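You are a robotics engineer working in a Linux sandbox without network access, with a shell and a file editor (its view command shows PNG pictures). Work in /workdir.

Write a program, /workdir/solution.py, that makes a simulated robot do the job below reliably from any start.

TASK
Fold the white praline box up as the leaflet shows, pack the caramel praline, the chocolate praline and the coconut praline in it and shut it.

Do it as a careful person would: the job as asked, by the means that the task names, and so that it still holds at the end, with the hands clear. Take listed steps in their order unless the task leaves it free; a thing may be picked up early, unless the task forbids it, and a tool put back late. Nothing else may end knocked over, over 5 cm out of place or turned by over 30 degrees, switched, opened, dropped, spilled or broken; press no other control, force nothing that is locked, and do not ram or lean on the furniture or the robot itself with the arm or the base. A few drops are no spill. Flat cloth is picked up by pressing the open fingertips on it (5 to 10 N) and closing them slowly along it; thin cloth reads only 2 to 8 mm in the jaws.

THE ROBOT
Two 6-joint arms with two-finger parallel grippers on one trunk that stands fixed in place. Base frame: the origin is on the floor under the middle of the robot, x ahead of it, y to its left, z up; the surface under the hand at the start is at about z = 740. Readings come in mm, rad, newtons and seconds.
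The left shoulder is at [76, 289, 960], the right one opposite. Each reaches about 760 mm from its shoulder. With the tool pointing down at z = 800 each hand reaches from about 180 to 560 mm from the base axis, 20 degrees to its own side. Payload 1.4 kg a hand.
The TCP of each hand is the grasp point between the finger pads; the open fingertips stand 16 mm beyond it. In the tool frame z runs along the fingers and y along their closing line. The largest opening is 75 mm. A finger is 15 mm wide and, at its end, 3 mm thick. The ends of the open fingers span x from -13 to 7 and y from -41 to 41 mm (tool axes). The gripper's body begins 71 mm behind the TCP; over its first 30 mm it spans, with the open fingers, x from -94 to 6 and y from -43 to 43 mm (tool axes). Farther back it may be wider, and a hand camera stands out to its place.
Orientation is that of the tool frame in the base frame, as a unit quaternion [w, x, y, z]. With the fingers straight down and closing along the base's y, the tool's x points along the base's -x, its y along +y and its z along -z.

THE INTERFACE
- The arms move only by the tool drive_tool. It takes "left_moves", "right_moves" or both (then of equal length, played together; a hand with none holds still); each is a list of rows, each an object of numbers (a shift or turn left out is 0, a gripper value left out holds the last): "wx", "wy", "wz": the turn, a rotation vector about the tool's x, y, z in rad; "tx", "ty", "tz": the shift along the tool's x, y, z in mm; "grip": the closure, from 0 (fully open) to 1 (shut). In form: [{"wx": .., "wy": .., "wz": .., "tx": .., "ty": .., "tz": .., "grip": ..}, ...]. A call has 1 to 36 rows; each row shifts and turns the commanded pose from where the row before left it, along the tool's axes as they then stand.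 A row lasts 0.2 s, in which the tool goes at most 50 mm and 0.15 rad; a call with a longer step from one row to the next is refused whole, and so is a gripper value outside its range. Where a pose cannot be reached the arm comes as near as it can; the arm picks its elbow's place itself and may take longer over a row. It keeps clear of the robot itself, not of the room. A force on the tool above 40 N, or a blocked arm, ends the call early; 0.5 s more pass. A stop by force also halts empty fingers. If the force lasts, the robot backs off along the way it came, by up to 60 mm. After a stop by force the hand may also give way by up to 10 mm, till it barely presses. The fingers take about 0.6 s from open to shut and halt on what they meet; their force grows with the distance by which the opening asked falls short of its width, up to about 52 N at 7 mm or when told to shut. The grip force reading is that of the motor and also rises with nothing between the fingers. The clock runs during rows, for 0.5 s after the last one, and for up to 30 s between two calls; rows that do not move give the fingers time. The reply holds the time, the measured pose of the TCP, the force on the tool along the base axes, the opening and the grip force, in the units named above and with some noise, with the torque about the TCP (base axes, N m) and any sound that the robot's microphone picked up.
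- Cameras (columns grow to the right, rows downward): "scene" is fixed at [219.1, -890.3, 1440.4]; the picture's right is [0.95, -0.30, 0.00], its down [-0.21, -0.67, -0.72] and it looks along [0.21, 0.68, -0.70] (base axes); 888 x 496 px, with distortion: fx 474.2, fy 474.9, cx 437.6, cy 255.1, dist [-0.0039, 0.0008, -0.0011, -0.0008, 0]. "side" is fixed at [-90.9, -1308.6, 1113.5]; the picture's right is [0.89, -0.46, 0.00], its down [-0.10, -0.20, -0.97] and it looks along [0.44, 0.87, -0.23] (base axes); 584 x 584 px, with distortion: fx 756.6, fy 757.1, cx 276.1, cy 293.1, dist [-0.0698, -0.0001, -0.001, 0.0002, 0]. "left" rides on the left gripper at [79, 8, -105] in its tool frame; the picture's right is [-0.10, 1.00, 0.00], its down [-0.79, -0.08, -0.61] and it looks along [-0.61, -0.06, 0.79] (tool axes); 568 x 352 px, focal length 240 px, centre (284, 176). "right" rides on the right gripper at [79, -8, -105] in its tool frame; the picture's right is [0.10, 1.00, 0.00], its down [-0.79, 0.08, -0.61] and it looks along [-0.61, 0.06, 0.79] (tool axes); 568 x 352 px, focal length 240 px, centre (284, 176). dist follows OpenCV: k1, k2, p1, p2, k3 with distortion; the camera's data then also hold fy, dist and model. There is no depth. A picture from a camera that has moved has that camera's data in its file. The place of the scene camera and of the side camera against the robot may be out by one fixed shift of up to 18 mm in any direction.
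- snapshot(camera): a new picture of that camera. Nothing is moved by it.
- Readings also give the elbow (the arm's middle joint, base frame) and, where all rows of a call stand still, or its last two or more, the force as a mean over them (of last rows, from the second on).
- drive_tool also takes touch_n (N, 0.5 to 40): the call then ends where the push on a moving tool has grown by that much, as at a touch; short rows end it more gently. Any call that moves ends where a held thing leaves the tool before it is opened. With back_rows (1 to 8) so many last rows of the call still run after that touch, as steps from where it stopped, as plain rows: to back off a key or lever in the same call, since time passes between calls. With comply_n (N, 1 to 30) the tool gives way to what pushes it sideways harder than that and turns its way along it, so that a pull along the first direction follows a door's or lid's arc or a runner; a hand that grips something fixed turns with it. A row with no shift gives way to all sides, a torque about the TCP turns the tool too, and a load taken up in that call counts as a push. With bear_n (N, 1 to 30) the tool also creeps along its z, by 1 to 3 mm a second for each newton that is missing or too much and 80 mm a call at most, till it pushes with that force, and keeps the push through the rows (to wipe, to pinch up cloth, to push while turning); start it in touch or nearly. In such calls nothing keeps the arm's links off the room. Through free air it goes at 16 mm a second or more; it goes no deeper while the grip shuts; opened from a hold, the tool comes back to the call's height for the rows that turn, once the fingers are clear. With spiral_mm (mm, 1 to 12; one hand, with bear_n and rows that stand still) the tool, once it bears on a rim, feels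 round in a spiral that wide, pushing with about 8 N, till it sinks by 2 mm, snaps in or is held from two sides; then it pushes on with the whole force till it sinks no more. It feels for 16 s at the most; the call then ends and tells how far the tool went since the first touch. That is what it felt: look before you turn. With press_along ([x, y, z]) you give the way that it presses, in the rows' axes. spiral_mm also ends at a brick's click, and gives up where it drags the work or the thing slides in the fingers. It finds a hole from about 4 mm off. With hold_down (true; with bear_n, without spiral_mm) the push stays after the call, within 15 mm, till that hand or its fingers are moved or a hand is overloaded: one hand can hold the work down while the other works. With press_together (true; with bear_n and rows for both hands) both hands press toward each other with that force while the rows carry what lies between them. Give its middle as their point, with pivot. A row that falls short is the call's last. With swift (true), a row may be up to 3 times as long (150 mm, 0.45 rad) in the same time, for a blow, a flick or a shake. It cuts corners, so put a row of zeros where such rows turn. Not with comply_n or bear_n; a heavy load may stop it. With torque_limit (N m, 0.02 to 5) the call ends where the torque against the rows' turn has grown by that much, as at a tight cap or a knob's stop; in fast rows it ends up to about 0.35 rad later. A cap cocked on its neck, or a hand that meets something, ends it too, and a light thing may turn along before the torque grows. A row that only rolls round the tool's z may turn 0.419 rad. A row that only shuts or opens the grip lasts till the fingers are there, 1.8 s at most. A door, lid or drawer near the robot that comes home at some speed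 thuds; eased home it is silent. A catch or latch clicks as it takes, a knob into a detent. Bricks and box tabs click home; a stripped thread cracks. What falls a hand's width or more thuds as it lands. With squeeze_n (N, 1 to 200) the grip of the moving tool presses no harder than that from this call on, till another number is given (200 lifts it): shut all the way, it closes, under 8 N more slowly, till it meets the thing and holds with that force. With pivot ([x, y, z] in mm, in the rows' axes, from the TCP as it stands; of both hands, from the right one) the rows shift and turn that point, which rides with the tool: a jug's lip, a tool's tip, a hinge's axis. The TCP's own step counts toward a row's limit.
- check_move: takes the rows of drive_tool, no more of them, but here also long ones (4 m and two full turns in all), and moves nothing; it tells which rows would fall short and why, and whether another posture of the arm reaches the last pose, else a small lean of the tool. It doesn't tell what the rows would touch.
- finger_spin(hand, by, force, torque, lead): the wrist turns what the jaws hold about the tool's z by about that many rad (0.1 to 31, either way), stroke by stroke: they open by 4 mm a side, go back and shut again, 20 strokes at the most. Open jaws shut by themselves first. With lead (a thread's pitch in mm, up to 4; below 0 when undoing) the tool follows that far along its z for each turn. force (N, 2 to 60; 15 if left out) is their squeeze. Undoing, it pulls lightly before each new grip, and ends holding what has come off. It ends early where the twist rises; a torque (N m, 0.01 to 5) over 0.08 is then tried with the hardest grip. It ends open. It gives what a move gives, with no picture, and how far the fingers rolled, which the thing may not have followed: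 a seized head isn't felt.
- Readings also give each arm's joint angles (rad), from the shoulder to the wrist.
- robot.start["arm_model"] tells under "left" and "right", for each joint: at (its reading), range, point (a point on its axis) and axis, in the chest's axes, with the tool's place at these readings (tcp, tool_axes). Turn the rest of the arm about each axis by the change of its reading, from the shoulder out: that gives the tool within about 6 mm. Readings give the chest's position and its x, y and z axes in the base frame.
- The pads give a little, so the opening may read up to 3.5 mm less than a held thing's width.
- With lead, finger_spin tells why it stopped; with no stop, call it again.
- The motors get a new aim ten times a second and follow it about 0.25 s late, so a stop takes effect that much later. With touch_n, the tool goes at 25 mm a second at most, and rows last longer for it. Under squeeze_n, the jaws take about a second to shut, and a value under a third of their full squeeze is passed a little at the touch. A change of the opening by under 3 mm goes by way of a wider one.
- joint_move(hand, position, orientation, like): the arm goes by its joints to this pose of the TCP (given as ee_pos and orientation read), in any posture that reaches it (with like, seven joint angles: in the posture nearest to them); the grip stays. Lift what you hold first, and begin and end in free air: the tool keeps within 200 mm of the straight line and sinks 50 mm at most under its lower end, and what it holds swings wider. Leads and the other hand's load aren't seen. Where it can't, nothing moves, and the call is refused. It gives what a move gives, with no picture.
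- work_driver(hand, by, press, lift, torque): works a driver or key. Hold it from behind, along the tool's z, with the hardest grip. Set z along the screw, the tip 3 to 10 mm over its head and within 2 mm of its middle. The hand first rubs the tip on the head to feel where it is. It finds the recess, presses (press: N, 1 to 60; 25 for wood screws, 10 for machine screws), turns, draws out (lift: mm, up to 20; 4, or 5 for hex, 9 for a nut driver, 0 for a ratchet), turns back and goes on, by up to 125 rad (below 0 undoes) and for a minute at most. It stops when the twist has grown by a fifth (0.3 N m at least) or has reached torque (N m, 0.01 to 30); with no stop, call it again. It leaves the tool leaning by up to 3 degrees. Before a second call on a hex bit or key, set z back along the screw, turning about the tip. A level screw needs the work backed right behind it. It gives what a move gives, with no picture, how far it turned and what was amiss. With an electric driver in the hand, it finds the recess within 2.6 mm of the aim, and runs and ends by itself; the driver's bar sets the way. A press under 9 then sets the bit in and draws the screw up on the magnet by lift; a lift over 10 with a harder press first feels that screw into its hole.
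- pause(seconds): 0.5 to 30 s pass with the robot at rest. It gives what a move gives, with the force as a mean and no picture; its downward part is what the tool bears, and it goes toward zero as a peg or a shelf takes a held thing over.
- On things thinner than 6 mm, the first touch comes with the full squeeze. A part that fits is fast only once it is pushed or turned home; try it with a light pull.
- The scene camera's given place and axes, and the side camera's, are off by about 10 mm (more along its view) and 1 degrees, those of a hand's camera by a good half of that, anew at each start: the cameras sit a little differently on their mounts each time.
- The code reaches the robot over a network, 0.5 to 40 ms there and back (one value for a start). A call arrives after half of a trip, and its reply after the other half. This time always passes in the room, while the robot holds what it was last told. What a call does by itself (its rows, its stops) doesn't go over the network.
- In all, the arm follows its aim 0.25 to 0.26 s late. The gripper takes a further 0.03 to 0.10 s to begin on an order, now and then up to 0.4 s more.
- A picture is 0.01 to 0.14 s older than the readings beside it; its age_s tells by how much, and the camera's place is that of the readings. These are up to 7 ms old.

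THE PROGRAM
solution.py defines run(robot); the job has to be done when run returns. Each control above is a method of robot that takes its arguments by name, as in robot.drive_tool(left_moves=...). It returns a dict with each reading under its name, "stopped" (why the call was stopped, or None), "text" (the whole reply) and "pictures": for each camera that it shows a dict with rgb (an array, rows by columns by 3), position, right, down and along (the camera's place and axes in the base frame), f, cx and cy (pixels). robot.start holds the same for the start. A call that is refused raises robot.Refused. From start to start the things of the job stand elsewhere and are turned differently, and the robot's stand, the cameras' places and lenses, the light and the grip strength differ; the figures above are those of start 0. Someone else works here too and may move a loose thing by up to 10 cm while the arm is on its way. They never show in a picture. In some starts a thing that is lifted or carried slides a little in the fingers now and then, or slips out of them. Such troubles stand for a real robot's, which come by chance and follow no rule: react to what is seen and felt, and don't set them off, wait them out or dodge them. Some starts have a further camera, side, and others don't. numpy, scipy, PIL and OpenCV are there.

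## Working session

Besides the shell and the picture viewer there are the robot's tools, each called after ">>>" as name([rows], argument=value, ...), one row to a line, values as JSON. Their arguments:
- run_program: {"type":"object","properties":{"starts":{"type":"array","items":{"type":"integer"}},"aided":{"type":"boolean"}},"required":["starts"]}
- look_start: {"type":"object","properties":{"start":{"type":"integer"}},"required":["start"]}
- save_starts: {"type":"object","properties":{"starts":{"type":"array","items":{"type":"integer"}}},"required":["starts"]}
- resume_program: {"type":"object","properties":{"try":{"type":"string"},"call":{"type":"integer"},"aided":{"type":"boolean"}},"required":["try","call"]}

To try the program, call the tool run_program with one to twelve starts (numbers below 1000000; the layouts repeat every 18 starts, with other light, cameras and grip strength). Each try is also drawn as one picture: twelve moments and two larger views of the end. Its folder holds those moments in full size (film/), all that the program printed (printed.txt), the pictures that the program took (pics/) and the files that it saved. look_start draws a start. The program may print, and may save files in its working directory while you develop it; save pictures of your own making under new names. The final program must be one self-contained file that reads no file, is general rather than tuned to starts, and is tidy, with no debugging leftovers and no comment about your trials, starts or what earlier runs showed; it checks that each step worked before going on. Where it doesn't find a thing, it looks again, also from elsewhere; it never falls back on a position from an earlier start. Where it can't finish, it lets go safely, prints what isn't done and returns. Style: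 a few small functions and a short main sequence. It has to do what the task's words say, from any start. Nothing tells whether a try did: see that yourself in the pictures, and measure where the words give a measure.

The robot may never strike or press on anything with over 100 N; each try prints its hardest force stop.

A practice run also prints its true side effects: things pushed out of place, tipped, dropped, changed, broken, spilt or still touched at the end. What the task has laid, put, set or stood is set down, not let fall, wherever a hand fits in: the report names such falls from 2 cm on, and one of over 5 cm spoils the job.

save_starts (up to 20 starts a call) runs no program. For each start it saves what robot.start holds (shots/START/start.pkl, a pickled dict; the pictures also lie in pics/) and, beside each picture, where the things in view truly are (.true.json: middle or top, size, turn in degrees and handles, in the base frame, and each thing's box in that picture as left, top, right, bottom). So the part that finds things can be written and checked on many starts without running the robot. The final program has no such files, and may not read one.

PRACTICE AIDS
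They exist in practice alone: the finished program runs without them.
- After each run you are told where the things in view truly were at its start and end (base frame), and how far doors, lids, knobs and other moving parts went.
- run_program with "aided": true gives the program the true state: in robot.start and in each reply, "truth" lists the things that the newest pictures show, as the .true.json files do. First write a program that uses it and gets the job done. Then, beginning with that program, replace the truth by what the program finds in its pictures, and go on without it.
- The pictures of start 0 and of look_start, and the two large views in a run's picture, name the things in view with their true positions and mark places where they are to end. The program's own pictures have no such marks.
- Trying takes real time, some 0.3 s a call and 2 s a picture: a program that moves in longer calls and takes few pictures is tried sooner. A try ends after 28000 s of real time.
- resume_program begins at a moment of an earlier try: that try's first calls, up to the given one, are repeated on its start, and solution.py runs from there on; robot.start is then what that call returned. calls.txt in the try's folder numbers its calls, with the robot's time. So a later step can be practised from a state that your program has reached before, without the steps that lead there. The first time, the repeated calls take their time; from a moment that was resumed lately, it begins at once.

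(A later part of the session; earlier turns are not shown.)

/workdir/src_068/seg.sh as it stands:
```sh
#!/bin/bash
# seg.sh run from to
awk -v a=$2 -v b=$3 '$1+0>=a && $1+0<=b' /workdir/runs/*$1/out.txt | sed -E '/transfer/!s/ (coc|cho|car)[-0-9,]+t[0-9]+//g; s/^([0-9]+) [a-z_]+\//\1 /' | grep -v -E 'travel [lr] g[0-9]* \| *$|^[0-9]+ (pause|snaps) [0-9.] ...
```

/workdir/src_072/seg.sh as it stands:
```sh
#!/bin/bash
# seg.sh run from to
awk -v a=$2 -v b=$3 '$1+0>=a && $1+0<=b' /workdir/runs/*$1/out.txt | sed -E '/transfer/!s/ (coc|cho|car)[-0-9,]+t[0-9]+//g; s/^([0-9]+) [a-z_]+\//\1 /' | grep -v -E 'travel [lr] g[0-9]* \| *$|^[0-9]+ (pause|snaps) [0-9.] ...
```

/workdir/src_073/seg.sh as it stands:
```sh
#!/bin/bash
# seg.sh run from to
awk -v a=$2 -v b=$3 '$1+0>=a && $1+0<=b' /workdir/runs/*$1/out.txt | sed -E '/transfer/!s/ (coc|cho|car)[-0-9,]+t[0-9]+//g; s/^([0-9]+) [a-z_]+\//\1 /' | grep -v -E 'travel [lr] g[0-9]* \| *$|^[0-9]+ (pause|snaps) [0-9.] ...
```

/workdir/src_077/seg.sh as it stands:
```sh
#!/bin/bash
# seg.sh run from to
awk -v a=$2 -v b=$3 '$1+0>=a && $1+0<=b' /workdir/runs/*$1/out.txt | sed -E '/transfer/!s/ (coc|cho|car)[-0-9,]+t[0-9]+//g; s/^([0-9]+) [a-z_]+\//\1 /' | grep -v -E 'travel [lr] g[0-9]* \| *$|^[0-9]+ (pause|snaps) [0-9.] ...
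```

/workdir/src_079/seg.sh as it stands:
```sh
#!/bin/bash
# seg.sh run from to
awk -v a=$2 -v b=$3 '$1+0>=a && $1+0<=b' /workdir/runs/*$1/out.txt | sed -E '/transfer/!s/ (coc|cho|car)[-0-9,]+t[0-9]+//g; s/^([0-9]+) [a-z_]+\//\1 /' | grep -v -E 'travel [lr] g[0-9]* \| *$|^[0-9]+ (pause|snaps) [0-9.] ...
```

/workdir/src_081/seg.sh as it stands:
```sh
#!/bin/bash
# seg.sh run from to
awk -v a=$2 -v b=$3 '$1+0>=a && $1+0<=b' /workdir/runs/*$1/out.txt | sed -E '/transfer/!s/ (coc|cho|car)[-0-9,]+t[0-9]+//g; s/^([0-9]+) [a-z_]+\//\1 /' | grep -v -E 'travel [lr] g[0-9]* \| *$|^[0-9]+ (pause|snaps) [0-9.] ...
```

```bash
cd /workdir/src && for r in 17 20 30 5; do echo -n "$r: "; grep level_top /workdir/runs/082_start$r/out.txt | head -1 | awk '{printf $1" "}'; n=$(grep -m1 level_top /workdir/runs/082_start$r/out.txt | cut -d' ' -f1); ./seg.sh 082_start$r $n $((n+22)) | sed -E 's/ [lr] (e [-0-9,]+ F [-0-9,]+ )?/ /; s/^[0-9]+ //; s/(.{3})[a-z_]* /\1 /; s/ \| */ /' | tr '\n' ';'; echo; done; ./seg.sh 082_start5 195 217 | cut -c1-210; ./seg.sh 082_start5 256 292 | cut -c1-210
```

```text
17: 384 app g44 ;lev g22 ;shu g13/50 WT82;pau 2 411,-190;lev g13/50 ;lev g10/50 NS90 FS90 WT95 IW86;lev g44 FW89 WT93;app g44 ;lev g22 ;shu g12/50 FW90 WT94;lev g12/50 ;lev g10/50 WT95;lev g44 FW89 WT93;lif g30 ;
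20: 420 app g45 ;lev g23 395,-160;shu g13/60 WT82 IW98;lev g13/60 ;lev g10/60 NS90 FS90 WT95 IW86;lev g44 FW89 WT93;app g44 ;lev g22 ;shu g14/60 FW90 WT94;lev g14/60 ;lev g10/60 WT95;lev g43 FW89 WT93;lif g30 ;
30: 370 app g44 ;lev g22 ;shu g14/51 WT81 IW99;lev g14/51 ;lev g11/50 NS90 FS90 WT93 IW88;lev g44 FW89 WT91;app g44 ;lev g22 ;shu g14/51 FW90 WT92;lev g14/51 ;lev g10/52 WT93 IW87;lev g43 FW89 WT92 IW88;lif g30 ;
5: 385 app g44 ;lev g22 ;shu g13/53 WT81;lev g13/53 ;lev g10/53 NS90 FS90 WT94 IW86;lev g44 FW89 WT92 IW87;app g44 ;lev g22 ;shu g12/53 FW90 WT93;lev g12/52 ;pau 4 WT94;lev g9/52 WT95 IW86;lev g44 FW89 WT93;lif g30 ;
197 approach l e 2,-1,0 F 2,6,1 g10 | 
198 held_down l e -4,0,2 F 1,-6,14 g10 | IW0
200 approach r e -3,-1,-1 F 1,0,2 g36 | 
201 twist_ear r e -1,2,0 F -3,4,1 g3 | 431,-204 NS88 FW0
202 shut r e -1,1,0 F -2,4,1 g2/53 | NS90 NF-2
203 twist_ear r e 0,1,0 F -2,5,0 g2/53 | NF150
205 twist_ear r e 2,2,0 F 5,-6,1 g2/53 | NF90
206 twist_ear r e 2,2,0 F 1,-3,-1 g30 | NS79 NF88
207 withdraw r e 1,3,-3 F 0,0,-4 g30 | 
209 lift_off l e -4,-1,5 F -1,-3,2 g10 | 
210 withdraw l e -1,-1,1 F -3,-5,0 g10 | 
213 travel r e 12,-5,0 F -1,1,-1 g74 |  right hand out of reach, approached as far as the arm can: row 1 (row 1: the arm can't take that pose from this posture; short by 0.0 mm and 0.052 rad)
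216 LOOK at -23,1,0 sh0.91 0s
257 approach r e 1,4,-1 F -1,2,2 g60 | 
258 prise r e -1,-1,-4 F 3,-1,19 g47 | NF87 FF84 FW-1 WT1 IW1
259 prise r e -1,-1,-4 F 3,-2,21 g47 | WT0
260 shut r e 0,-1,-4 F 2,0,21 g46/13 | 
261 prise r e -3,2,-9 F -2,-1,14 g23/0 | 430,-210 NS79 FS81 FF98 WT-3 IW6
262 pause 3 | 430,-207 h89 FS82 FF112 FW0 WT-4 IW5
263 prise r e -2,1,0 F 0,0,0 g61 | 429,-216 h90 FS79 FF85 NB87 WT-1 IW8
265 travel r e 6,-9,3 F 0,-1,0 g75 |  right hand out of reach, approached as far as the arm can: row 1 (row 1: the arm can't take that pose from this posture; short by 0.0 mm and 0.052 rad)
267 approach r e 3,3,-1 F 2,-3,2 g60 | 
268 prise r e 1,0,-4 F 0,4,20 g46 | 429,-218 FF84 FB86 IW11
269 prise r e -1,0,-4 F 9,-5,18 g46 | 
270 shut r e 0,-1,-3 F 6,-2,19 g45/14 | 
271 prise r e -1,1,1 F -2,2,21 g36/13 | FF96 WT10 IW47
272 pause 3 | WT8 IW49
273 prise r e -1,0,0 F -7,9,-1 g60 | FS78 FF85 WT0 IW24
275 travel r e 7,-8,0 F -1,-2,0 g75 | 
277 LOOK IW22(24) at -25,2,0 sh0.91 1s
279 approach r e 0,3,0 F -3,4,3 g56 | 
280 prise r e -2,0,-4 F -1,3,20 g41 | IW28
281 prise r e -2,2,-5 F 6,-4,20 g41 | 
282 shut r e -2,0,-4 F 6,-1,21 g40/14 | 
283 prise r e -7,1,-5 F 0,-2,10 g17/6 | 431,-212 FS81 FF109 WT7 IW101
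284 pause 3 | 437,-206 h92 FS88 FF110 WT9 IW121
285 prise r e 0,0,0 F -3,4,0 g57 | 438,-213 FS80 FF85 WT1 IW67
287 travel r e 5,-8,-2 F -4,4,-2 g75 | 
289 LOOK IW68(67) at -24,0,0 sh0.91 1s
292 LOOK IW68(67) at -22,0,0 sh0.94 1s
```

```bash
cd /workdir; ls view | head -40; ls -la *leaf* 2>/dev/null; ls; ls runs | head -5
```

```text
a.png
s.png
scenes0.png
scenes1.png
scenes2.png
dev
pics
runs
shots
solution.py
src
src_068
src_072
src_073
src_077
src_079
src_081
src_aided
start0
view
002_start1
003_start13
004_start13
005_start13
006_start13
```

```bash
cd /workdir/src; wc -l p*.py; cat p1_arm.py
```

```text
  301 p1_arm.py
  106 p2_box.py
  368 p3_see.py
   12 p3_truth.py
  599 p4_task.py
   15 p5_run.py
   23 pics.py
   16 pr.py
 1440 total
"""Folds the praline box, packs the three pralines and shuts it.

Units are mm, degrees and newtons. A hand's pose is that of the point between its fingertips.
"""
import re
from collections import namedtuple
from contextlib import contextmanager, suppress
from itertools import product

import cv2
import numpy as np
from numpy.linalg import inv, norm
from scipy.optimize import least_squares
from scipy.spatial import ConvexHull
from scipy.spatial.transform import Rotation

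TABLE = 740.0
UP = np.array([0, 0, 1.0])
DOWN = np.diag([1.0, -1.0, -1.0])


class Failed(Exception):
    """A move, a grip or a whole step of the job did not work."""


# ---------------------------------------------------------------- geometry

def cos(degrees):
    return np.cos(np.radians(degrees))


def sin(degrees):
    return np.sin(np.radians(degrees))


def reach_out(*legs):
    """Where a chain of legs in a plane ends, each given by its length and direction."""
    return sum(length * np.array([cos(angle), sin(angle)]) for length, angle in legs)


def dot(a, b):
    return (a * b).sum(-1)


def unit(vectors):
    return vectors / (norm(vectors, axis=-1, keepdims=True) + 1e-9)


def rotation(vector):
    return cv2.Rodrigues(np.array(vector, float))[0]


def rotvec(matrix):
    return Rotation.from_matrix(matrix).as_rotvec()


def turn(x=0, y=0, z=0):
    return rotation(np.radians([x, y, z]))


def pose(point=(0, 0, 0), axes=np.eye(3)):
    frame = np.eye(4)
    frame[:3, :3], frame[:3, 3] = axes, point
    return frame


def carry(frame, points):
    return np.asarray(points, float) @ frame[:3, :3].T + frame[:3, 3]


def apart(a, b):
    """The shift and the rotation vector from pose a to pose b, in a's axes."""
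    change = inv(a) @ b
    return change[:3, 3], rotvec(change[:3, :3])


def blend(a, b, share):
    shift, twist = apart(a, b)
    return a @ pose(shift * share, rotation(twist * share))


# ---------------------------------------------------------------- arms

JOINTS = [0, 1, 3, 4, 5, 6]
FINGERTIP = pose([0, 0, 16])
SERVO = np.array([78, 78, 78, 13, 13, 13.0])             # N m/rad
FLEX = np.radians([0.05, 0.05, 0.12, 0.6, 0.6, 0.6])     # rad/(N m), not in the readings
LAG = np.array([6.5, 14, 12, 11, 19, 11]) / 1000         # rad lost to friction
PLAY = np.radians([0.15, 0, 0, 0.03, 0.14, 0.05])        # backlash behind the readings
NO_FORCE = np.zeros(3)
HAND_CORNERS = [*product((-90, 0), (-50, 50), (-105, -165, -235)), (95, 0, -125)]

Step = namedtuple("Step", "pose gap force", defaults=[None, NO_FORCE])


class Arm:
    """One soft arm, commanded in true fingertip poses and pushing forces."""

    trunk_front = 176

    def __init__(self, robot, name):
        self.robot, self.name, self.reply, self.clicks, self.other = robot, name, robot.start, 0, None
        model = robot.start["arm_model"][name]
        chest = pose(robot.start["chest position"], np.transpose(robot.start["chest axes"]))
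        self.zero, self.limits = np.array(model["at"])[JOINTS], np.array(model["range"])[JOINTS]
        self.points = carry(chest, model["point"])[JOINTS]
        self.axes = [chest[:3, :3] @ axis / norm(axis) for axis in np.array(model["axis"])[JOINTS]]
        self.tool = chest @ pose(model["tcp"], rotation(rotvec(np.transpose(model["tool_axes"])))) @ FINGERTIP
        self.base, self.offsets, self.slack = np.eye(4), np.zeros(6), np.zeros(6)
        self.command = self.chain(self.joints())[0]
        self.gap, self.asked, self.squeeze = self.opening(), self.opening(), None
        self.aim, self.force, self.lead = self.command, NO_FORCE, np.zeros(6)

    def joints(self):
        return np.array(self.reply[self.name + "_joint angles"])[JOINTS]

    def opening(self):
        return self.reply[self.name + "_opening"]

    def chain(self, joints):
        """The hand's pose, and a point and the axis of each joint."""
        frame, points, axes = np.eye(4), [], []
        for point, axis, angle in zip(self.points, self.axes, joints - self.zero):
            points.append(carry(frame, point))
            axes.append(frame[:3, :3] @ axis)
            spin = rotation(axis * angle)
            frame = frame @ pose(point - spin @ point, spin)
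        return frame @ self.tool, np.array(points), np.array(axes)

    def solve(self, goal, joints=None):
        """True joint angles for a true pose, and how far they are from their limits (below 0: no reach)."""
        goal, joints = inv(self.base) @ goal, np.array(self.zero if joints is None else joints)
        for _ in range(40):
            hand, points, axes = self.chain(joints)
            error = np.r_[(goal[:3, 3] - hand[:3, 3]) / 300, rotvec(goal[:3, :3] @ hand[:3, :3].T)]
            if abs(error).max() < 2e-4:
                joints[5] = (joints[5] + np.pi) % (2 * np.pi) - np.pi
                low, high = self.limits.T + self.offsets
                return joints, min(*(joints - low), *(high - joints), joints[2] - 0.25)
            slope = np.hstack([np.cross(axes, hand[:3, 3] - points) / 300, axes])
            change = np.linalg.solve(slope @ slope.T + 1e-4 * np.eye(6), slope @ error)
            joints += change * min(1, 0.4 / abs(change).max())
            joints[2] = np.clip(joints[2], 0.25, 3.1)
        return joints, -1

    def reaches(self, goal, margin=0.05):
        joints, room = self.solve(goal)
        x, _, z = carry(self.chain(joints - self.offsets)[0], HAND_CORNERS).T
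        return room > margin and not any((x < self.trunk_front) & (z > 835) & (z < 925))

    def sag(self, joints):
        """How far the arm's weight bends each joint beyond its reading."""
        hand, points, axes = self.chain(joints)
        centres = [*(points[1:4] + points[2:5]) / 2, points[4], carry(hand, [-37, 0, -145])]
        torque = np.zeros(6)
        for count, (centre, kg) in enumerate(zip(centres, (1.47, 0.98, 0.47, 0.4, 0.95)), 2):
            torque[:count] -= np.cross(axes[:count], centre - points[:count])[:, 2] * kg * 0.00981
        return FLEX * torque

    def true_pose(self, joints):
        return self.base @ self.chain(joints + self.offsets + self.sag(joints))[0]

    def now(self):
        return self.true_pose(self.joints())

    def order(self, joints, force=NO_FORCE, side=0.0):
        """The pose to command so that the joints come to these true angles while the hand pushes."""
        hand, points, axes = self.chain(joints)
        torque = np.cross(axes, carry(hand, [0, side, 0]) - points) @ force / 1000
        return self.chain(joints - self.offsets - self.sag(joints) + self.lead + torque * (1 / SERVO + FLEX / 2))[0]

    def travel(self, goal, gap=None):
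        """Goes through free air by the joints."""
        joints, margin = self.solve(goal)
        if margin < 0:
            raise Failed(f"the {self.name} hand cannot reach {goal[:3, 3].round()}")
        change = joints - self.offsets - self.sag(joints) - self.joints()
        self.lead, self.slack = np.clip(change, -LAG, LAG), PLAY * np.tanh(change / 0.03)
        command = self.order(joints)
        tcp = command @ inv(FINGERTIP)
        try:
            self.reply = self.robot.joint_move(
                hand=self.name, position=tcp[:3, 3].tolist(), like=np.insert(joints, 2, 0).tolist(),
                orientation=np.roll(Rotation.from_matrix(tcp[:3, :3]).as_quat(), 1).tolist())
            self.command, self.aim, self.force = command, goal, NO_FORCE
        except self.robot.Refused:
            way = np.linspace(self.solve(self.aim, self.joints())[0], joints, 8)
            self.move([Step(self.base @ self.chain(angles)[0]) for angles in way], 200, 38)
        if gap is not None and abs(gap - self.gap) > 3:
            self.move([Step(goal, gap)])
        self.settle()

    def settle(self):
        """In free air: takes the pose where friction has left the arm as the start of the next move."""
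        wanted = self.solve(self.aim, self.joints())[0]
        self.aim = self.now()
        self.lead += wanted - self.solve(self.aim, wanted)[0]

    def move(self, steps, speed=120, spin=28, finger=0):
        """Follows the steps with one fingertip (finger -1 or 1) or their middle (0). A step with a gap ends a hold."""
        last = Step(self.aim @ pose([0, finger * self.gap / 2, 0]), self.gap, self.force)
        joints, plan = self.solve(self.aim, self.joints())[0], []
        for step in steps:
            jaws_move = step.gap is not None
            step = step if jaws_move else step._replace(gap=last.gap)
            shift, twist = apart(last.pose, step.pose)
            seconds = max(norm(shift) / speed, np.degrees(norm(twist)) / spin,
                          abs(step.gap - last.gap) / (2 * speed), norm(step.force - last.force) / 20)
            for share in np.linspace(0, 1, int(seconds / 0.2 + 2))[1:]:
                gap = last.gap + (step.gap - last.gap) * share
                aim = blend(last.pose, step.pose, share) @ pose([0, -finger * gap / 2, 0])
                before, (joints, margin) = joints, self.solve(aim, joints)
                if margin < 0:
                    raise Failed(f"the {self.name} hand cannot reach {aim[:3, 3].round()}")
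                plan.append((aim, joints, joints - before, gap, last.force + (step.force - last.force) * share,
                             jaws_move and not 0 < (1 - share) * abs(step.gap - last.gap) <= 3.1))
            last = step
        orders, squeeze = [], self.squeeze
        for self.aim, joints, change, self.gap, self.force, jaws_move in plan:
            self.lead, grip = np.clip(self.lead + 5 * change, -LAG, LAG), {}
            if jaws_move and abs(self.gap - self.asked) > 3.1:
                self.asked, self.squeeze = np.clip(self.gap, 0, 75), None
                grip = {"grip": float(1 - self.asked / 75)}
            orders.append((self.order(joints, self.force, finger * self.gap / 2), grip))
        self.drive(orders, squeeze)

    def row_toward(self, command):
        """The next row on the way to a command, and whether it gets there."""
        start = self.command @ inv(FINGERTIP)
        shift, twist = apart(start, command @ inv(FINGERTIP))
        count = int(max(norm(shift) / 48, norm(twist) / 0.14)) + 1
        self.command = start @ pose(shift / count, rotation(twist / count)) @ FINGERTIP
        return dict(zip(("tx", "ty", "tz", "wx", "wy", "wz"), (np.r_[shift, twist] / count).round(7).tolist())), count == 1

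    def drive(self, orders, squeeze):
        """Sends the orders. Card that only brushes out from between the fingers stops a call, but not the move."""
        while orders:
            rows, left = [], []
            while orders and len(rows) < 36:
                row, there = self.row_toward(orders[0][0])
                rows.append(row | orders[0][1])
                left.append(orders)
                orders = orders[there:]
            self.take(self.robot.drive_tool(**{self.name + "_moves": rows}, squeeze_n=squeeze or 200))
            if self.reply["stopped"]:
                self.other.press_again(self.reply)
            stop = self.reply["stopped"] or ("out of reach" if "out of reach" in self.reply["text"] else "")
            if stop:
                if self.reply["stopped"] or not self.force.any():
                    self.command = self.chain(self.joints())[0]
                self.trunk_front += 3 * ("robot's body" in self.reply["text"])
                if "left the tool" in stop and not (self.squeeze and f"({self.name} hand)" in stop):
                    orders = left[min(int(re.search(r"\d+", stop + " 36")[0]), len(left)) - 1]
                    continue
                self.aim, self.gap, self.force, self.lead, orders = self.now(), self.opening(), NO_FORCE, np.zeros(6), []
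                if "left the tool" not in stop:
                    raise Failed(f"the {self.name} arm: {stop}")
        if self.squeeze:
            self.gap = self.opening()

    def press_again(self, reply):
        """A stop of the other arm takes the push off this one too."""
        self.reply = reply
        self.command = self.chain(self.joints())[0]
        if self.force[2] < -5 and f"({self.other.name} hand): the held thing left" in reply["stopped"]:
            self.move([Step(self.aim, None, self.force)])

    def take(self, reply):
        self.reply, self.clicks = reply, self.clicks + reply["text"].count("click")

    def shut(self, squeeze=200, finger=0):
        """Squeezes the jaws while one finger, or their middle, stays in place. Gives the width held."""
        before, self.squeeze, self.asked = self.gap, squeeze, 0
        self.drive([(self.command, {"grip": 1.0})] + [(self.command, {})] * 4, squeeze)
        self.aim = self.aim @ pose([0, finger * (before - self.gap) / 2, 0])
        return self.gap

    def wait(self, seconds):
        self.take(self.robot.pause(seconds=seconds))

    def withdraw(self, height=110, gap=None):
        """Draws the fingers back to this height over the table, leaning where the reach asks for it."""
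        rise = max(TABLE + height - self.aim[2, 3], 0)
        first = pose([0, 0, min(rise, 45)]) @ self.aim
        self.move([Step(self.leaning(first), gap), Step(self.leaning(pose([0, 0, rise]) @ self.aim))])

    def leaning(self, goal, margin=0.05):
        """The pose itself, or else the least lean of it toward the shoulder that is in reach."""
        out = goal[:2, 3] - self.points[0, :2]
        for lean in range(0, 50, 4):
            leant = pose(goal[:3, 3], turn(*np.array([out[1], -out[0]]) * lean / norm(out)) @ goal[:3, :3])
            if self.solve(leant)[1] > margin:
                return leant
        raise Failed(f"the {self.name} hand cannot reach {goal[:3, 3].round()}")

    def approach(self, goal, gap, height=110):
        """Travels to above the pose and comes down to it."""
        self.travel(self.leaning(pose([0, 0, max(TABLE + height - goal[2, 3], 20)]) @ goal))
        self.move([Step(self.leaning(goal, 0.01), gap)])
        self.settle()
```

```bash
cd /workdir/src; cat p4_task.py
```

```text
# ---------------------------------------------------------------- folding

class Section:
    """The upright plane across a crease in which a hand works, its jaws closing across the crease.

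    x runs outward from the crease and z up from it; roll leans the hand inward.
    """

    def __init__(self, hinge, outer, lean=0):
        self.hinge, self.outer, self.lean = hinge, outer, lean
        self.axes = turn(x=lean) @ turn(z=90 * outer) @ DOWN

    def shifted(self, x, z):
        return Section(self.hinge @ pose([x, 0, z]), self.outer, self.lean)

    def at(self, x, z, roll, gap=None, down=0, inward=0):
        force = self.hinge[:3, :3] @ turn(x=self.lean / 3) @ [-inward, 0, -down]
        return Step(self.hinge @ pose([x, 0, z], turn(y=-roll) @ self.axes), gap, force)

    def place(self, arm, finger=0):
        return carry(inv(self.hinge) @ arm.now(), [0, finger * arm.opening() / 2, 0])[[0, 2]]

    def roll_limit(self, arm, rolls):
        reached = rolls[0]
        for roll in rolls[1:]:
            if not arm.reaches(self.at(*((32, 45) if roll < 10 else (-20 * sin(roll), 15)), roll).pose, 0.04):
                break
            reached = roll
        return reached


Stance = namedtuple("Stance", "merit section least_roll most_roll")


def stance_for(arm, box, name):
    """The way to stand over a crease that leaves the hand the most roll. From the inner wall it rolls in between the ears."""
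    stances = []
    for lean, along, outer in [(0, 28, 1)] if name == "inner wall" else product((0, -10, 10), (0, -25, 25, -50, 50), (-1, 1)):
        section, awkward = Section(box.hinge(name) @ pose([0, along, 0]), outer, lean), abs(along) / 20 + abs(lean) / 2
        if all(stance.merit < -awkward for stance in stances):
            least, most = section.roll_limit(arm, range(8, -17, -4)), section.roll_limit(arm, range(18, 49, 3))
            stances.append(Stance(min(most - 45, most / 2 - 24) - 3 * max(least + 12, 0) - awkward, section, least, most))
    return max(stances, key=lambda stance: stance.merit)


def prise(arm, section, width, angle, top):
    """Pins the card at a flat flap's crease, squeezes the flap's edge and rolls it up off the table."""
    inner, width = -section.outer, width * cos(angle + 4)
    arm.approach(section.at(width / 2, 12 + angle, -3).pose, width + 14, 75)
    arm.move([section.at(-7, 0.5, -3), section.at(-7, 0.5, -3, down=10), section.at(-7, 0.5, -3.2, None, 21, 4.5),
              section.at(0, 0.5, -3.8, width - 2, 21, 4.5)], 22, finger=inner)
    on_outer_finger = -section.hinge[:3, 1] @ arm.reply[arm.name + "_moment"]
    arm.move([section.at(0, 0.5, np.clip(1.8 * on_outer_finger - 3.4, -3.7, -2.7), None, 21, 4.5)], finger=inner)
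    if arm.shut(16, inner) < width - 6:
        raise Failed("the flap's edge is not held")
    arm.move([section.at(1, 1.5, roll, None, min(21, 26 - roll / 4), 5 - roll / 5) for roll in (20, top)], spin=15, finger=inner)
    arm.wait(3)
    arm.move([section.at(1, 1.5, top - 8, arm.gap + 4, 2), section.at(1, 10, top - 14),
              section.at(-2, 24, top - 22, width + 14), section.at(-2, 80, 5)], 70, finger=inner)


def take_flap(arm, section, width, angle, least_roll):
    """Slips one finger under a raised flap and shuts, which stands it up between the pads.

    Gives how far the fingertips are from the crease.
    """
    roll = max(least_roll, angle - 90)
    across, along = np.array([cos(roll), sin(roll)]), np.array([-sin(roll), cos(roll)])
    flap = np.array([cos(angle), sin(angle)])
    for radius in range(14, int(width)):
        inner = radius * flap + [0, 2]
        gap = (width * flap - inner) @ across
        if (inner + gap * across)[1] > 0.5:
            break
    middle, depth = inner + gap / 2 * across, (width * flap - inner) @ along
    arm.approach(section.at(*middle + (depth + 12) * along, roll).pose, max(gap + 16, 32), 75)
    arm.move([section.at(*middle, roll)], 50)
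    arm.move([section.at(*middle, roll, gap, 2), section.at(*(width - depth) * along, roll, 0, 6)], 25)
    if not 1 < arm.shut() < 12:
        raise Failed("the flap is not between the fingers")
    return np.clip(section.place(arm)[1] / cos(roll), 10, width - 5)


def bend_flap(arm, section, radius, roll):
    """Leans a held flap inward and lets it go."""
    arm.move([section.at(-radius * sin(angle), radius * cos(angle), angle, down=9) for angle in np.linspace(0, roll, 4)])
    arm.wait(4)
    arm.move([section.at(0, radius, 0, down=3), section.at(0, radius, 0, 60)])
    arm.withdraw(75)


def press_over(arm, section, width, angle, fold):
    """Pins the card inside an upright flap with one finger and presses the flap over with the other."""
    def pressing(fold, radius):
        x, z = radius * cos(fold) - pin, radius * sin(fold)
        roll = np.degrees(np.arctan2(z, x))
        return section.at(pin, 2, roll, np.hypot(x, z), min(7.2 / sin(roll), 19))

    pin, inner = max(-58, width * cos(angle) - 70), -section.outer
    top = next((roll for roll in range(36, 24, -3) if arm.reaches(section.at(pin + 18, 8, roll + 4).pose)), 24)
    arm.approach(section.at(pin + 43, 55, 0).pose, 75, 75)
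    arm.move([section.at(pin + 5, 36, 0), section.at(pin, 12, 0)], 50, finger=inner)
    arm.settle()
    arm.move([section.at(pin, 2, 0), section.at(pin, 2, 2, down=14)], 30, finger=inner)
    steps = [pressing(*place) for place in zip(np.linspace(90 + top, fold, 4), np.linspace(1, 0.94, 4) * -pin * sin(top))]
    arm.move(steps, 10, 12, inner)
    arm.wait(6)
    arm.move([section.at(pin, 2, 25, 50, 12), section.at(pin, 2, 10, 72, 6), section.at(pin, 2, 10)], 15, finger=inner)
    arm.move([section.at(-15, 70, 3)])


@contextmanager
def recovering(arm, gap=0):
    """Lets go and draws back if the enclosed moves fail, so that they can be tried again."""
    try:
        yield
    except Failed as trouble:
        print("Trying again:", trouble)
        let_go(arm, gap)


def let_go(arm, gap=0, height=95):
    """Opens the jaws a little, or to this gap, and lifts the hand; by the joints if a straight lift is stopped."""
    try:
        arm.move([Step(arm.aim, np.clip(arm.opening() + 14, gap, 75))])
        arm.withdraw(height)
    except Failed:
        arm.travel(arm.leaning(pose(max(TABLE + height - arm.aim[2, 3], 30) * UP) @ arm.aim, 0.15))


def angles_below(cell, name, least, tries, place):
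    """Yields a crease's angle for as long as it is seen to be too small. Keeps the box at its place meanwhile."""
    shift_box(cell, place)
    for tried in range(tries + 1):
        angle = cell.look(cell.right, name)[name]
        if angle >= least - tried / 4:
            return
        if not lies_at(cell.box, place, 30):
            shift_box(cell, place)
        elif tried < tries:
            yield max(angle, 0)
    raise Failed(f"the {name} stays at {angle:.0f} degrees")


def fold_flap(cell, name, least, wanted, place):
    """Folds a flap that lies on the table far over, so that it springs back to the wanted angle."""
    arm, width, over = cell.right, PANELS[name].width, (wanted + 3) / 0.6
    for angle in angles_below(cell, name, least, 20, place):
        _, section, least_roll, most_roll = stance_for(arm, cell.box, name)
        with recovering(arm):
            if angle < 29 + 0.4 * least_roll:
                prise(arm, section, width, angle, min(most_roll, 42))
                cell.box[name] += 13
            elif angle < 64 or name == "inner wall":
                bend_flap(arm, section, take_flap(arm, section, width, angle, least_roll), min(over - 90, most_roll))
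                cell.box[name], over = min(wanted, 78), over + 4 * (wanted < 64)
            else:
                press_over(arm, section, width, angle, np.clip(over, 150, 172))
                cell.box[name], over = wanted, over + 4


def way_round(box, goal):
    """The places on the box's way. It draws back to turn, so that its corners swing clear of what lies ahead."""
    swing = abs(goal["heading"] - box["heading"])
    back = goal["y"] - swing
    return Box(box, y=np.clip(back, box["y"] - 1.4 * swing, box["y"])), Box(goal, y=back), goal


def shift_box(cell, goal, within=14):
    """Slides the box over the table by a raised side. A side that springs back pushes the box off the fingers."""
    arm, box = cell.right, cell.box
    for tried in range(6):
        side = "near side" if box["near side"] > 20 and (box["far side"] < 20 or box["x"] > 450) else "far side"
        if lies_at(box, goal, within) and not tried or lies_at(cell.look(arm, *[side][:int(box[side] < 70)]), goal, 11 + 2 * tried):
            return
        _, section, least, _ = stance_for(arm, box, side)
        with recovering(arm):
            radius = take_flap(arm, section, PANELS[side].width, box[side], least)
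            held, beyond = (section.at(out, radius + 1, 0).pose for out in (0, 25 * cos(np.clip(box[side], 46, 90))))
            arm.move([Step(held)] + [Step(arm.leaning(place.frame() @ inv(box.frame()) @ beyond, 0.01))
                                     for place in way_round(box, goal)], 80, 20)
            arm.move([Step(arm.aim, 44)], 60)
            box.update({key: goal[key] for key in PLACE}, **{side: max(box[side], 45)})
            arm.withdraw(85)
    raise Failed("the box does not slide")


def on_box(box, point, heading, lean):
    """A hand's pose at a point of the box, with its camera and its lean toward the heading."""
    return box.frame() @ pose(point, turn(z=heading) @ turn(y=lean) @ DOWN)


@contextmanager
def held_down(arm, spot, gap, newtons):
    arm.approach(pose(15 * UP) @ spot, gap, 85)
    arm.move([Step(spot), Step(spot, force=newtons * (spot[:3, 2] - 2 * UP) / 3)], 50)
    yield
    lift_off(arm)


def lift_off(arm):
    if arm.aim[2, 3] < TABLE + 80:
        arm.move([Step(arm.aim)])
        arm.withdraw(90)


def twist_ear(arm, box, name, folded):
    """Takes an ear from above and twists it round its upright crease."""
    panel = PANELS[name]
    end, side = np.sign(panel.hinge)
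    corner = box.frame() @ pose([*panel.hinge, 29], turn(z=panel.heading))
    axes = turn(y=-22) @ turn(z=180) @ DOWN if side > 0 else DOWN

    def holding(angle):
        return corner @ pose(axes=turn(z=-end * side * angle)) @ pose([40, 0, 0], axes)

    first = next((angle for angle in range(int(box[name]), folded, 3) if arm.reaches(holding(angle), 0.08)), 90)
    start = pose(carry(box.frame(name) @ CREASES[name], [40, 28 * end * side, 0]), holding(first)[:3, :3])
    arm.approach(pose(34 * UP) @ start, 36, 75)
    arm.move([Step(start), Step(holding(first), 3)], 60)
    if not 1 < arm.shut() < 7:
        raise Failed(f"the {name} is not between the fingers")
    arm.move([Step(holding(angle)) for angle in np.linspace(first, folded, 10)], spin=38)
    arm.wait(5)
    arm.move([Step(holding(angle)) for angle in np.linspace(folded, 90, 4)], spin=38)
    arm.move([Step(arm.aim, 30)])
    arm.withdraw(85)


def clear_of_trunk(arm, box):
    """How far out the box must lie for this hand's camera to pass the trunk when it holds the front wall."""
    holding = front_section(Box(box, x=WORK_X, y=BOTH_HANDS_Y, heading=90)).at(-15, 25, 0).pose
    camera = carry(arm.order(arm.solve(holding)[0], -14 * UP), HAND_CORNERS[-1])
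    return WORK_X + np.clip(186 - camera[0], 0, 35)


def fold_sides(cell):
    """A flap is prised up with its crease on the table, so the box is shifted to suit each."""
    easier = max(("far side", "near side"), key=lambda side: stance_for(cell.right, cell.box, side).merit)
    fold_flap(cell, easier, 24, 28, cell.box)
    place = cell.free_place(WORK_X - 5, WORK_Y, 70)
    shift_box(cell, place)
    cell.right.park()
    cell.calibrate(cell.left, [(cell.box["x"] + x, cell.box["y"] + y, *rest) for x, y, *rest in LEFT_STANDS])
    cell.left.park()
    cell.work_x = clear_of_trunk(cell.left, cell.box)
    ck("calibrated")
    fold_flap(cell, "far side", 76, 81, place)
    ck("far side")
    fold_flap(cell, "near side", 76, 81, cell.free_place(cell.clear_of_edge(108, 440), WORK_Y))


def fold_ears(cell):
    """The left hand holds the blank down while the right turns the ears in."""
    left, right, box = cell.left, cell.right, cell.box
    place = cell.free_place(cell.clear_of_edge(85), WORK_Y)
    for name in ("far front ear", "far back ear", "near front ear", "near back ear"):
        other_side = -np.sign(PANELS[name].hinge[1])
        for _ in angles_below(cell, name, 76, 5, place):
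            right.park()
            with recovering(left), held_down(left, on_box(box, [191, 69 * other_side, CARD], 12 + 29 * other_side, 35), 10, 11):
                with recovering(right):
                    twist_ear(right, box, name, 150)
                    box[name] = 87
                right.park()
            left.park()


# the front wall's angle, and the outer fingertip's radius on it, its distance from it and its push
RAISE = [(15, 46, 7, 2.3), (30, 45, 4, 2.9), (45, 44, 2, 3.4), (62, 43, 1.5, 3.6), (77, 42, 1.5, 3.6), (90, 42, 1.5, 3.6)]
# the inner fingertip's place, the hand's roll, the gap, the force down and the share of the push that the wall still needs
ROLL_DOWN = [(-37, 77, -42, 52, 0, 1), (-37, 57, -21, 41.5, 2, 0.8), (-36, 45, -6, 38, 10, 0.5),
             (-33, 35, -2, 35, 14, 0.2), (-23, 28, 2, 26, 12, 0), (-9, 22, 0, 12, 9, 0)]
LOCKED_SQUARE = dict.fromkeys(("front wall", "wall top", "inner wall", "near side", "far side", "near front ear", "far front ear"), 90)


def front_section(box):
    return Section(box.hinge("front wall") @ pose([0, 42, 0]), 1, -28)


def lift_front(arm, section, box):
    """Lifts the front wall a little by the inner wall, so that a finger gets under it."""
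    def holding(wall, roll, *rest):
        return section.at(*reach_out((56.8, wall), (radius, 90 + roll)), roll, *rest)

    crease = section.shifted(*reach_out((56.8, box["front wall"])))
    radius = take_flap(arm, crease, PANELS["inner wall"].width, box["front wall"] + box["inner wall"], -16)
    arm.move([holding(15, 0, None, -2), holding(40, 19, None, -2)], 40)
    arm.wait(2)
    arm.move([holding(20, 6), holding(20, 6, 30), section.at(50, 95, 0)], 70)
    box["front wall"] = 16


def raise_front(arm, section, angle):
    """The outer finger pushes the front wall up till it stands square. Gives the push that this takes, less for a creased wall."""
    def behind(wall, radius, off, push=0, away=(0, 0)):
        x, z = np.maximum(reach_out((radius, wall), (off, wall - 90)), 0.5) + away
        return section.at(x, z, -45, None, -push * cos(wall), push * sin(wall))

    start = angle, 47, np.interp(angle, (15, 45), (16, 13))
    arm.approach(behind(*start, away=(14, 66)).pose, 75, 125)
    arm.move([behind(*start, away=(5.3, 0))], 35, finger=1)
    places = [(*place, push * (1 if angle < 40 else 0.55)) for *place, push in RAISE if place[0] >= min(angle, 90)]
    arm.move([behind(*place) for place in places], 30, finger=1)
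    *square, push = places[-1]
    while (lag := section.place(arm, 1)[0] - 1.5) > 1.5 and push < 7:
        push += min(0.3 + 0.12 * lag, 1.5)
        arm.move([behind(*square, push)], finger=1)
    return push


def roll_down(arm, section, push):
    """The inner finger rolls the inner wall down. That takes time, since it must draw the sides upright by their ears."""
    steps = [section.at(*place, share * push) for *place, share in ROLL_DOWN]
    arm.move(steps[:2], 25, finger=-1)
    for step, (_, height, *_) in zip(steps[2:], ROLL_DOWN[2:]):
        arm.move([step], 3, finger=-1)
        for _ in range(6):
            if section.place(arm, -1)[1] > height + 8:
                arm.wait(5)
    if not 6 < arm.shut(30) < 24 or section.place(arm)[1] > 42:
        raise Failed("the double wall is not between the fingers")


def press_home(left, right, box):
    """The right hand presses on top of the pinched double wall till the tabs click into their slots."""
    lift_off(right)
    behind, wall = on_box(box, [-45, -50, 90], 30, -26), (inv(box.frame()) @ left.now())[0, 3]
    right.travel(behind)
    for beyond, newtons in ((3, 29), (4, 26), (8, 27), (-2, 27)):
        with recovering(right), held_down(right, on_box(box, [wall + beyond, -56, 47], 30, -26), 0, newtons):
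            for squeeze in (5, 10, 5, 10, 5, 10):
                if left.clicks + right.clicks < 2:
                    left.move([Step(left.aim, left.gap + 3.5)])
                    left.shut(squeeze)
        if left.clicks + right.clicks:
            break
    right.travel(behind)
    let_go(left, 62)


def front_stands(cell):
    """Whether the double wall is seen to stay folded."""
    sprung = Box(cell.box)
    cell.box.update(LOCKED_SQUARE)
    with suppress(Failed):
        if cell.look(cell.right, "front wall")["front wall"] > 80:
            cell.box.update(LOCKED_SQUARE)
            return True
    cell.box.update(sprung)
    return False


def level_top(arm, box):
    """A slanting pinch on the locked wall's inner corner sets its top level."""
    section = front_section(box)
    for roll, height in ((-33, 42), (-45, 44)):
        clear = section.at(-6 - 35 * sin(roll), height + 35 * cos(roll), roll)
        arm.approach(clear.pose, 44, 110)
        arm.move([section.at(-6, height, roll), section.at(-6, height, roll, 22)], 50)
        arm.shut()
        arm.wait(2)
        arm.move([section.at(-6, height, roll, None, 13, 4)])
        arm.wait(4)
        arm.move([section.at(-6, height, roll + 15, None, 13, 3)], spin=10)
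        arm.wait(3)
        arm.move([section.at(-6, height, roll + 15), section.at(-6, height, roll, 44), clear], 50)
        arm.wait(2)
    arm.park()


def base_held(arm, box):
    return held_down(arm, on_box(box, [-40, 6, CARD], 180, 33), 30, 17)


def fold_front(cell):
    """With its top creased, the left hand folds the front wall up and over while the right holds the base down."""
    left, right, box = cell.left, cell.right, cell.box
    fold_flap(cell, "inner wall", 66, 82, Box(box))
    place, left.clicks, right.clicks = cell.free_place(cell.clear_of_edge(70), BOTH_HANDS_Y - 30, 15), 0, 0
    ck("inner wall creased")
    for _ in range(8):
        shift_box(cell, Box(place, x=place["x"] + 3 * (left.trunk_front - Arm.trunk_front)), 18)
        with recovering(right), base_held(right, box), recovering(left, 62):
            if cell.look(left, "front wall")["front wall"] < 10:
                lift_front(left, front_section(box), box)
                if cell.look(left, "front wall")["front wall"] < 10:
                    raise Failed("the front wall lies too low for a finger")
            section = front_section(box)
            push = raise_front(left, section, box["front wall"])
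            box["front wall"] = max(box["front wall"], 52)
            roll_down(left, section, push)
            box["wall top"] = max(box["wall top"], 35)
            ck("rolled")
            press_home(left, right, box)
        left.park()
        if box["wall top"] > 30 and front_stands(cell) and left.clicks + right.clicks:
            ck("locked")
            with recovering(right), base_held(right, box), recovering(left, 62):
                level_top(left, box)
            ck("levelled")
            return
    raise Failed("the inner wall's tabs do not click home")


def fold_lid_flaps(cell):
    """The tuck flap is left short of square, so that it will press on the front wall and hold the lid."""
    x = cell.clear_of_edge(70)
    off_the_edge = np.clip((cell.edge + 125 - x) / 4.6, 0, 13)
    fold_flap(cell, "far wing", 90, 95, cell.free_place(WORK_X, BOTH_HANDS_Y, 50))
    ck("far wing")
    fold_flap(cell, "near wing", 90, 95, cell.free_place(x, BOTH_HANDS_Y, heading=90 + off_the_edge))
    ck("near wing")
    fold_flap(cell, "tuck flap", 51, 55, cell.free_place(x, BOTH_HANDS_Y, 30))


# ---------------------------------------------------------------- packing

SPOTS = {"caramel": (-33, 36), "chocolate": (40, -36), "coconut": (42, 38)}
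CARRY_HEIGHT = TABLE + 75


def grip_pose(arm, point, least_lean, others):
    """A pose for a praline at this point, and its lean. The jaws stay level and clear of the other pralines."""
    out = point - arm.points[0]
    for lean in range(least_lean, 60, 3):
        grips = [pose(point, turn(z=np.degrees(np.arctan2(out[1], out[0])) + swing) @ turn(y=-lean) @ turn(z=180) @ DOWN)
                 for swing in (0, 15, -15, 30, -30, 45, -45)]
        grips = [grip for grip in grips if arm.reaches(grip, 0.03) and arm.reaches(drawn_back(grip), 0.03)]
        if grips:
            return max(grips, key=lambda grip: min([55] + [norm(carry(grip, [0, y, 0]) - other)
                                                          for y in (-40, 40) for other in others])), lean
    raise Failed(f"the {arm.name} hand cannot reach {point.round()}")


def drawn_back(grip):
    rise = CARRY_HEIGHT - grip[2, 3]
    return pose([*-0.6 * rise * grip[:2, 2], rise]) @ grip


def in_box(box, point):
    return abs(carry(inv(box.frame()), point)[:2]).max() < 85


def check_held(arm, name):
    if not 38 < arm.opening() < 60:
        raise Failed(f"the {name} praline is not in the fingers")


def transfer(cell, name, target):
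    """Picks a praline up and sets it down at the target. A steeply leaning hand sees too little for a last look."""
    arm, point = cell.left, cell.find(name)
    others = [other for key, other in cell.pralines.items() if key != name]
    low = np.r_[point[:2], target[2] if in_box(cell.box, point) else point[2] - 3.5]
    grip, lean = grip_pose(arm, low, grip_pose(arm, target, 0, others)[1], others)
    place, _ = grip_pose(arm, target, min(lean, 24), others)
    arm.travel(drawn_back(grip), 75)
    if lean < 28 and norm(arm.view().pralines().get(name, point) - point) > 12:
        raise Failed(f"the {name} praline has been moved")
    arm.move([Step(pose(20 * UP) @ grip), Step(grip), Step(grip, 60)], 70)
    arm.shut(12)
    for steps, speed in (([pose(20 * UP) @ grip, drawn_back(grip)], 70), ([drawn_back(place)], 150), ([pose(20 * UP) @ place, place], 60)):
        check_held(arm, name)
        arm.move([Step(step) for step in steps], speed)
    arm.move([Step(place, force=-2 * UP)])
    arm.move([Step(place, 66), Step(pose(20 * UP) @ place), Step(drawn_back(place))], 70)
    cell.pralines[name] = target
    arm.withdraw(120)


def pack(cell):
    """A praline that slips is picked up from where it lands and set down at its spot."""
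    cell.right.park()
    for name, spot in SPOTS.items():
        for _ in range(6):
            target = carry(cell.look(cell.left).frame(), [*spot, CARD + 4])
            with recovering(cell.left):
                transfer(cell, name, target)
                if norm((cell.find(name) - target)[:2]) < 25:
                    break
        else:
            if not in_box(cell.box, cell.find(name)):
                raise Failed(f"the {name} praline is not in the box")


# ---------------------------------------------------------------- shutting

# the lid's angle, the fingertip's radius on it and the hand's roll
PUSH_OVER = [(10, 160, -25), (20, 145, -25), (30, 130, -28), (40, 115, -31), (50, 105, -34), (60, 100, -37), (68, 100, -40)]


def on_lid(wall, lid, radius, off=0):
    """A point by the lid's outer face, in the back wall's section."""
    return reach_out((50, wall), (radius, wall + lid), (off, wall + lid - 90))


def back_up(arm, box):
    """Sets the fingertips against the front wall, so that the box cannot slide away."""
    front = Section(box.hinge("front wall"), 1)
    arm.approach(front.at(22, 34, -40).pose, 0, 110)
    arm.move([front.at(5, 28, -40)], 40)


def hold_side(arm, box):
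    """Grips the near side and bears down on it, so that the box cannot tip."""
    side = Section(box.hinge("near side") @ pose([0, -12, 0]), -1, 27)
    arm.approach(side.at(0, 66, 0).pose, 32, 110)
    arm.move([side.at(0, 28, 0), side.at(0, 28, 0, 3)], 50)
    if not 1 < arm.shut() < 8:
        raise Failed("the near side is not between the fingers")
    arm.move([side.at(0, 28, 0, down=5)])


def lift_lid(arm, box):
    """Raises the lid by its tuck flap, so that it stays off the table. Pulled taut, it folds at the back wall's foot."""
    def holding(angle, pull=1.5):
        short = np.interp(angle, (0, 30), (0, 28))
        x, z = on_lid(angle, 0, 192.5 + radius * sin(short), -radius * cos(short))
        return section.at(x, z, angle - short, None, -pull * sin(angle), -pull * cos(angle))

    section, flap = Section(box.hinge("back wall"), -1, 24), box.hinge("back wall")
    flap[:3, 3] = np.maximum(box.hinge("tuck flap")[:3, 3], [-np.inf, -np.inf, TABLE + 3.5])
    slope = min(box["back wall"] + box["lid"] + box["tuck flap"], 90)
    radius = take_flap(arm, Section(flap, -1, 24), PANELS["tuck flap"].width, slope, -12) + 2
    angles = [angle for angle in range(0, 77, 4) if angle < 60 or arm.reaches(holding(angle).pose)]
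    arm.move([holding(angle) for angle in angles])
    arm.wait(4)
    arm.move([holding(angle, 0) for angle in angles[::-1] if angle >= 32])
    arm.move([Step(arm.aim, 60), Step(arm.leaning(arm.aim @ pose([0, 0, -45])))])
    box.update({"back wall": 27, "lid": 0})


def swing_lid(arm, box):
    """Pushes the raised lid over from behind till its wings are between the sides."""
    section, wall, lid = Section(box.hinge("back wall"), -1, 14), box["back wall"], box["lid"]
    if wall + lid < 80:
        corner = on_lid(wall, lid, 194)
        arm.travel(arm.leaning(section.at(*corner + [50, 80], -10).pose), 0)
        arm.move([section.at(*corner + [35, -25], -25)])
        arm.move([section.at(*on_lid(angle, lid, 194) + [-6, -25], -25) for angle in np.linspace(wall, 88 - lid, 8)], 80)
    else:
        arm.travel(arm.leaning(section.at(*on_lid(wall, lid, 130, 60), -30).pose), 0)
    arm.move([section.at(*on_lid(90, angle, radius, 3), roll) for angle, radius, roll in PUSH_OVER
              if angle >= min(wall + lid - 90, 68)], 70)


def tuck_in(left, right, box):
    """One left finger holds the lid down while the other folds the tuck flap in behind the front wall."""
    front, back = Section(box.hinge("front wall"), 1), Section(box.hinge("back wall"), -1, 14)

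    def touches(rise, tuck=90):
        return [[-205, 50] + reach_out((192.5, rise), (length, angle), (2, angle + 90)) for length, angle in ((-17, rise), (28, rise - tuck))]

    def fork(rise, tuck, push=0):
        on_top, on_flap = touches(rise, tuck)
        x, z = on_flap - on_top
        return front.at(*on_top, np.degrees(np.arctan2(z, x)), np.hypot(x, z), 0, push)

    free = np.clip(box["tuck flap"], 45, 70)
    left.move([front.at(50, 40, -40), front.at(50, 120, -30), Step(left.leaning(front.at(-15, 160, -21).pose), 42)])
    left.move([fork(17, free)], 50, finger=-1)
    right.move([back.at(-85, 120, -40), back.at(25, 85, -35), back.at(18, 36, -30)])
    right.move([back.at(4, 36, -30, inward=1.5)], 30)
    left.move([fork(17, tuck, push) for tuck, push in zip(np.linspace(free, 104, 4), (2, 3, 4, 4))], 20, 15, -1)
    left.move([fork(9, 100, 4)], 25, 15, -1)
    ck("tucked")
    left.move([front.at(*touches(8)[0], -25), front.at(*touches(4)[0], -20, down=1)], 25, finger=-1)
    left.move([front.at(-30, 85, -22), front.at(-40, 75, -22, 0)], 60)
    left.move([front.at(-40, 52, -22, down=2), front.at(-40, 49, -22, down=7)], 25)
    left.wait(6)
    left.move([front.at(-40, 52, -22), front.at(-30, 90, -25)], 60)
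    right.move([back.at(30, 45, -30), back.at(50, 110, -20)])


def shut_lid(cell):
    left, right, box = cell.left, cell.right, cell.box
    for _ in range(6):
        left.park()
        cell.look(right, "back wall", "lid")
        if box["back wall"] + box["lid"] > 174:
            return
        with recovering(left, 30), recovering(right, 30):
            if box["back wall"] < 13:
                hold_side(left, box)
                lift_lid(right, cell.look(right, "tuck flap"))
                ck("lid lifted")
            else:
                back_up(left, box)
                swing_lid(right, box)
                tuck_in(left, right, box)
                box.update({"back wall": 90, "lid": 90})
        let_go(left, 30, 120)
    raise Failed("the lid does not stay shut")


STEPS = {"find the blank": Cell.survey, "fold the sides up": fold_sides, "turn the ears in": fold_ears,
         "fold and lock the front wall": fold_front, "fold the lid's wings and tuck flap": fold_lid_flaps,
         "pack the pralines": pack, "shut the lid": shut_lid}
```

```bash
cd /workdir/src; cat p5_run.py; cat main.py; cat final.py
```

```text
def run(robot):
    cell, undone = Cell(robot), list(STEPS)
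    try:
        while undone:
            STEPS[undone[0]](cell)
            undone.pop(0)
        print("The box is folded, packed and shut.")
    except (Failed, robot.Refused) as trouble:
        print(f"Stopped: {trouble}. Not done: {'; '.join(undone)}.")
    for arm in (cell.left, cell.right):
        with suppress(Failed, robot.Refused):
            let_go(arm, 62)
            arm.park()
def main(cell):
    fails=0
    for k,(n,f) in enumerate(STEPS.items()):
        try:
            if FIRST<=k<=LAST: f(cell); ck(f'stage {k} done')
        except Failed as e:
            fails+=1
            if k<4 or fails>1 or not TRUE: raise
            say('EXC',e,[f"{f.name}:{f.lineno}" for f in traceback.extract_tb(sys.exc_info()[2])])
            for a in(cell.left,cell.right): let_go(a); a.park()
    if LAST>6: cell.right.park(); cell.right.wait(5); cell.left.robot.snapshot(camera='scene')
#!/usr/bin/env python3
import os,re
os.chdir('/workdir/src')
s=''.join(open(f).read() for f in('p1_arm.py','p2_box.py','p3_see.py','p4_task.py','p5_run.py'))
s=re.sub(r'(?m)^ *ck\(.*\n','',s); s=re.sub(r'\n+(# ------)',r'\n\n\n\1',s)
open('../solution.py','w').write(s); compile(s,'s','exec')
```

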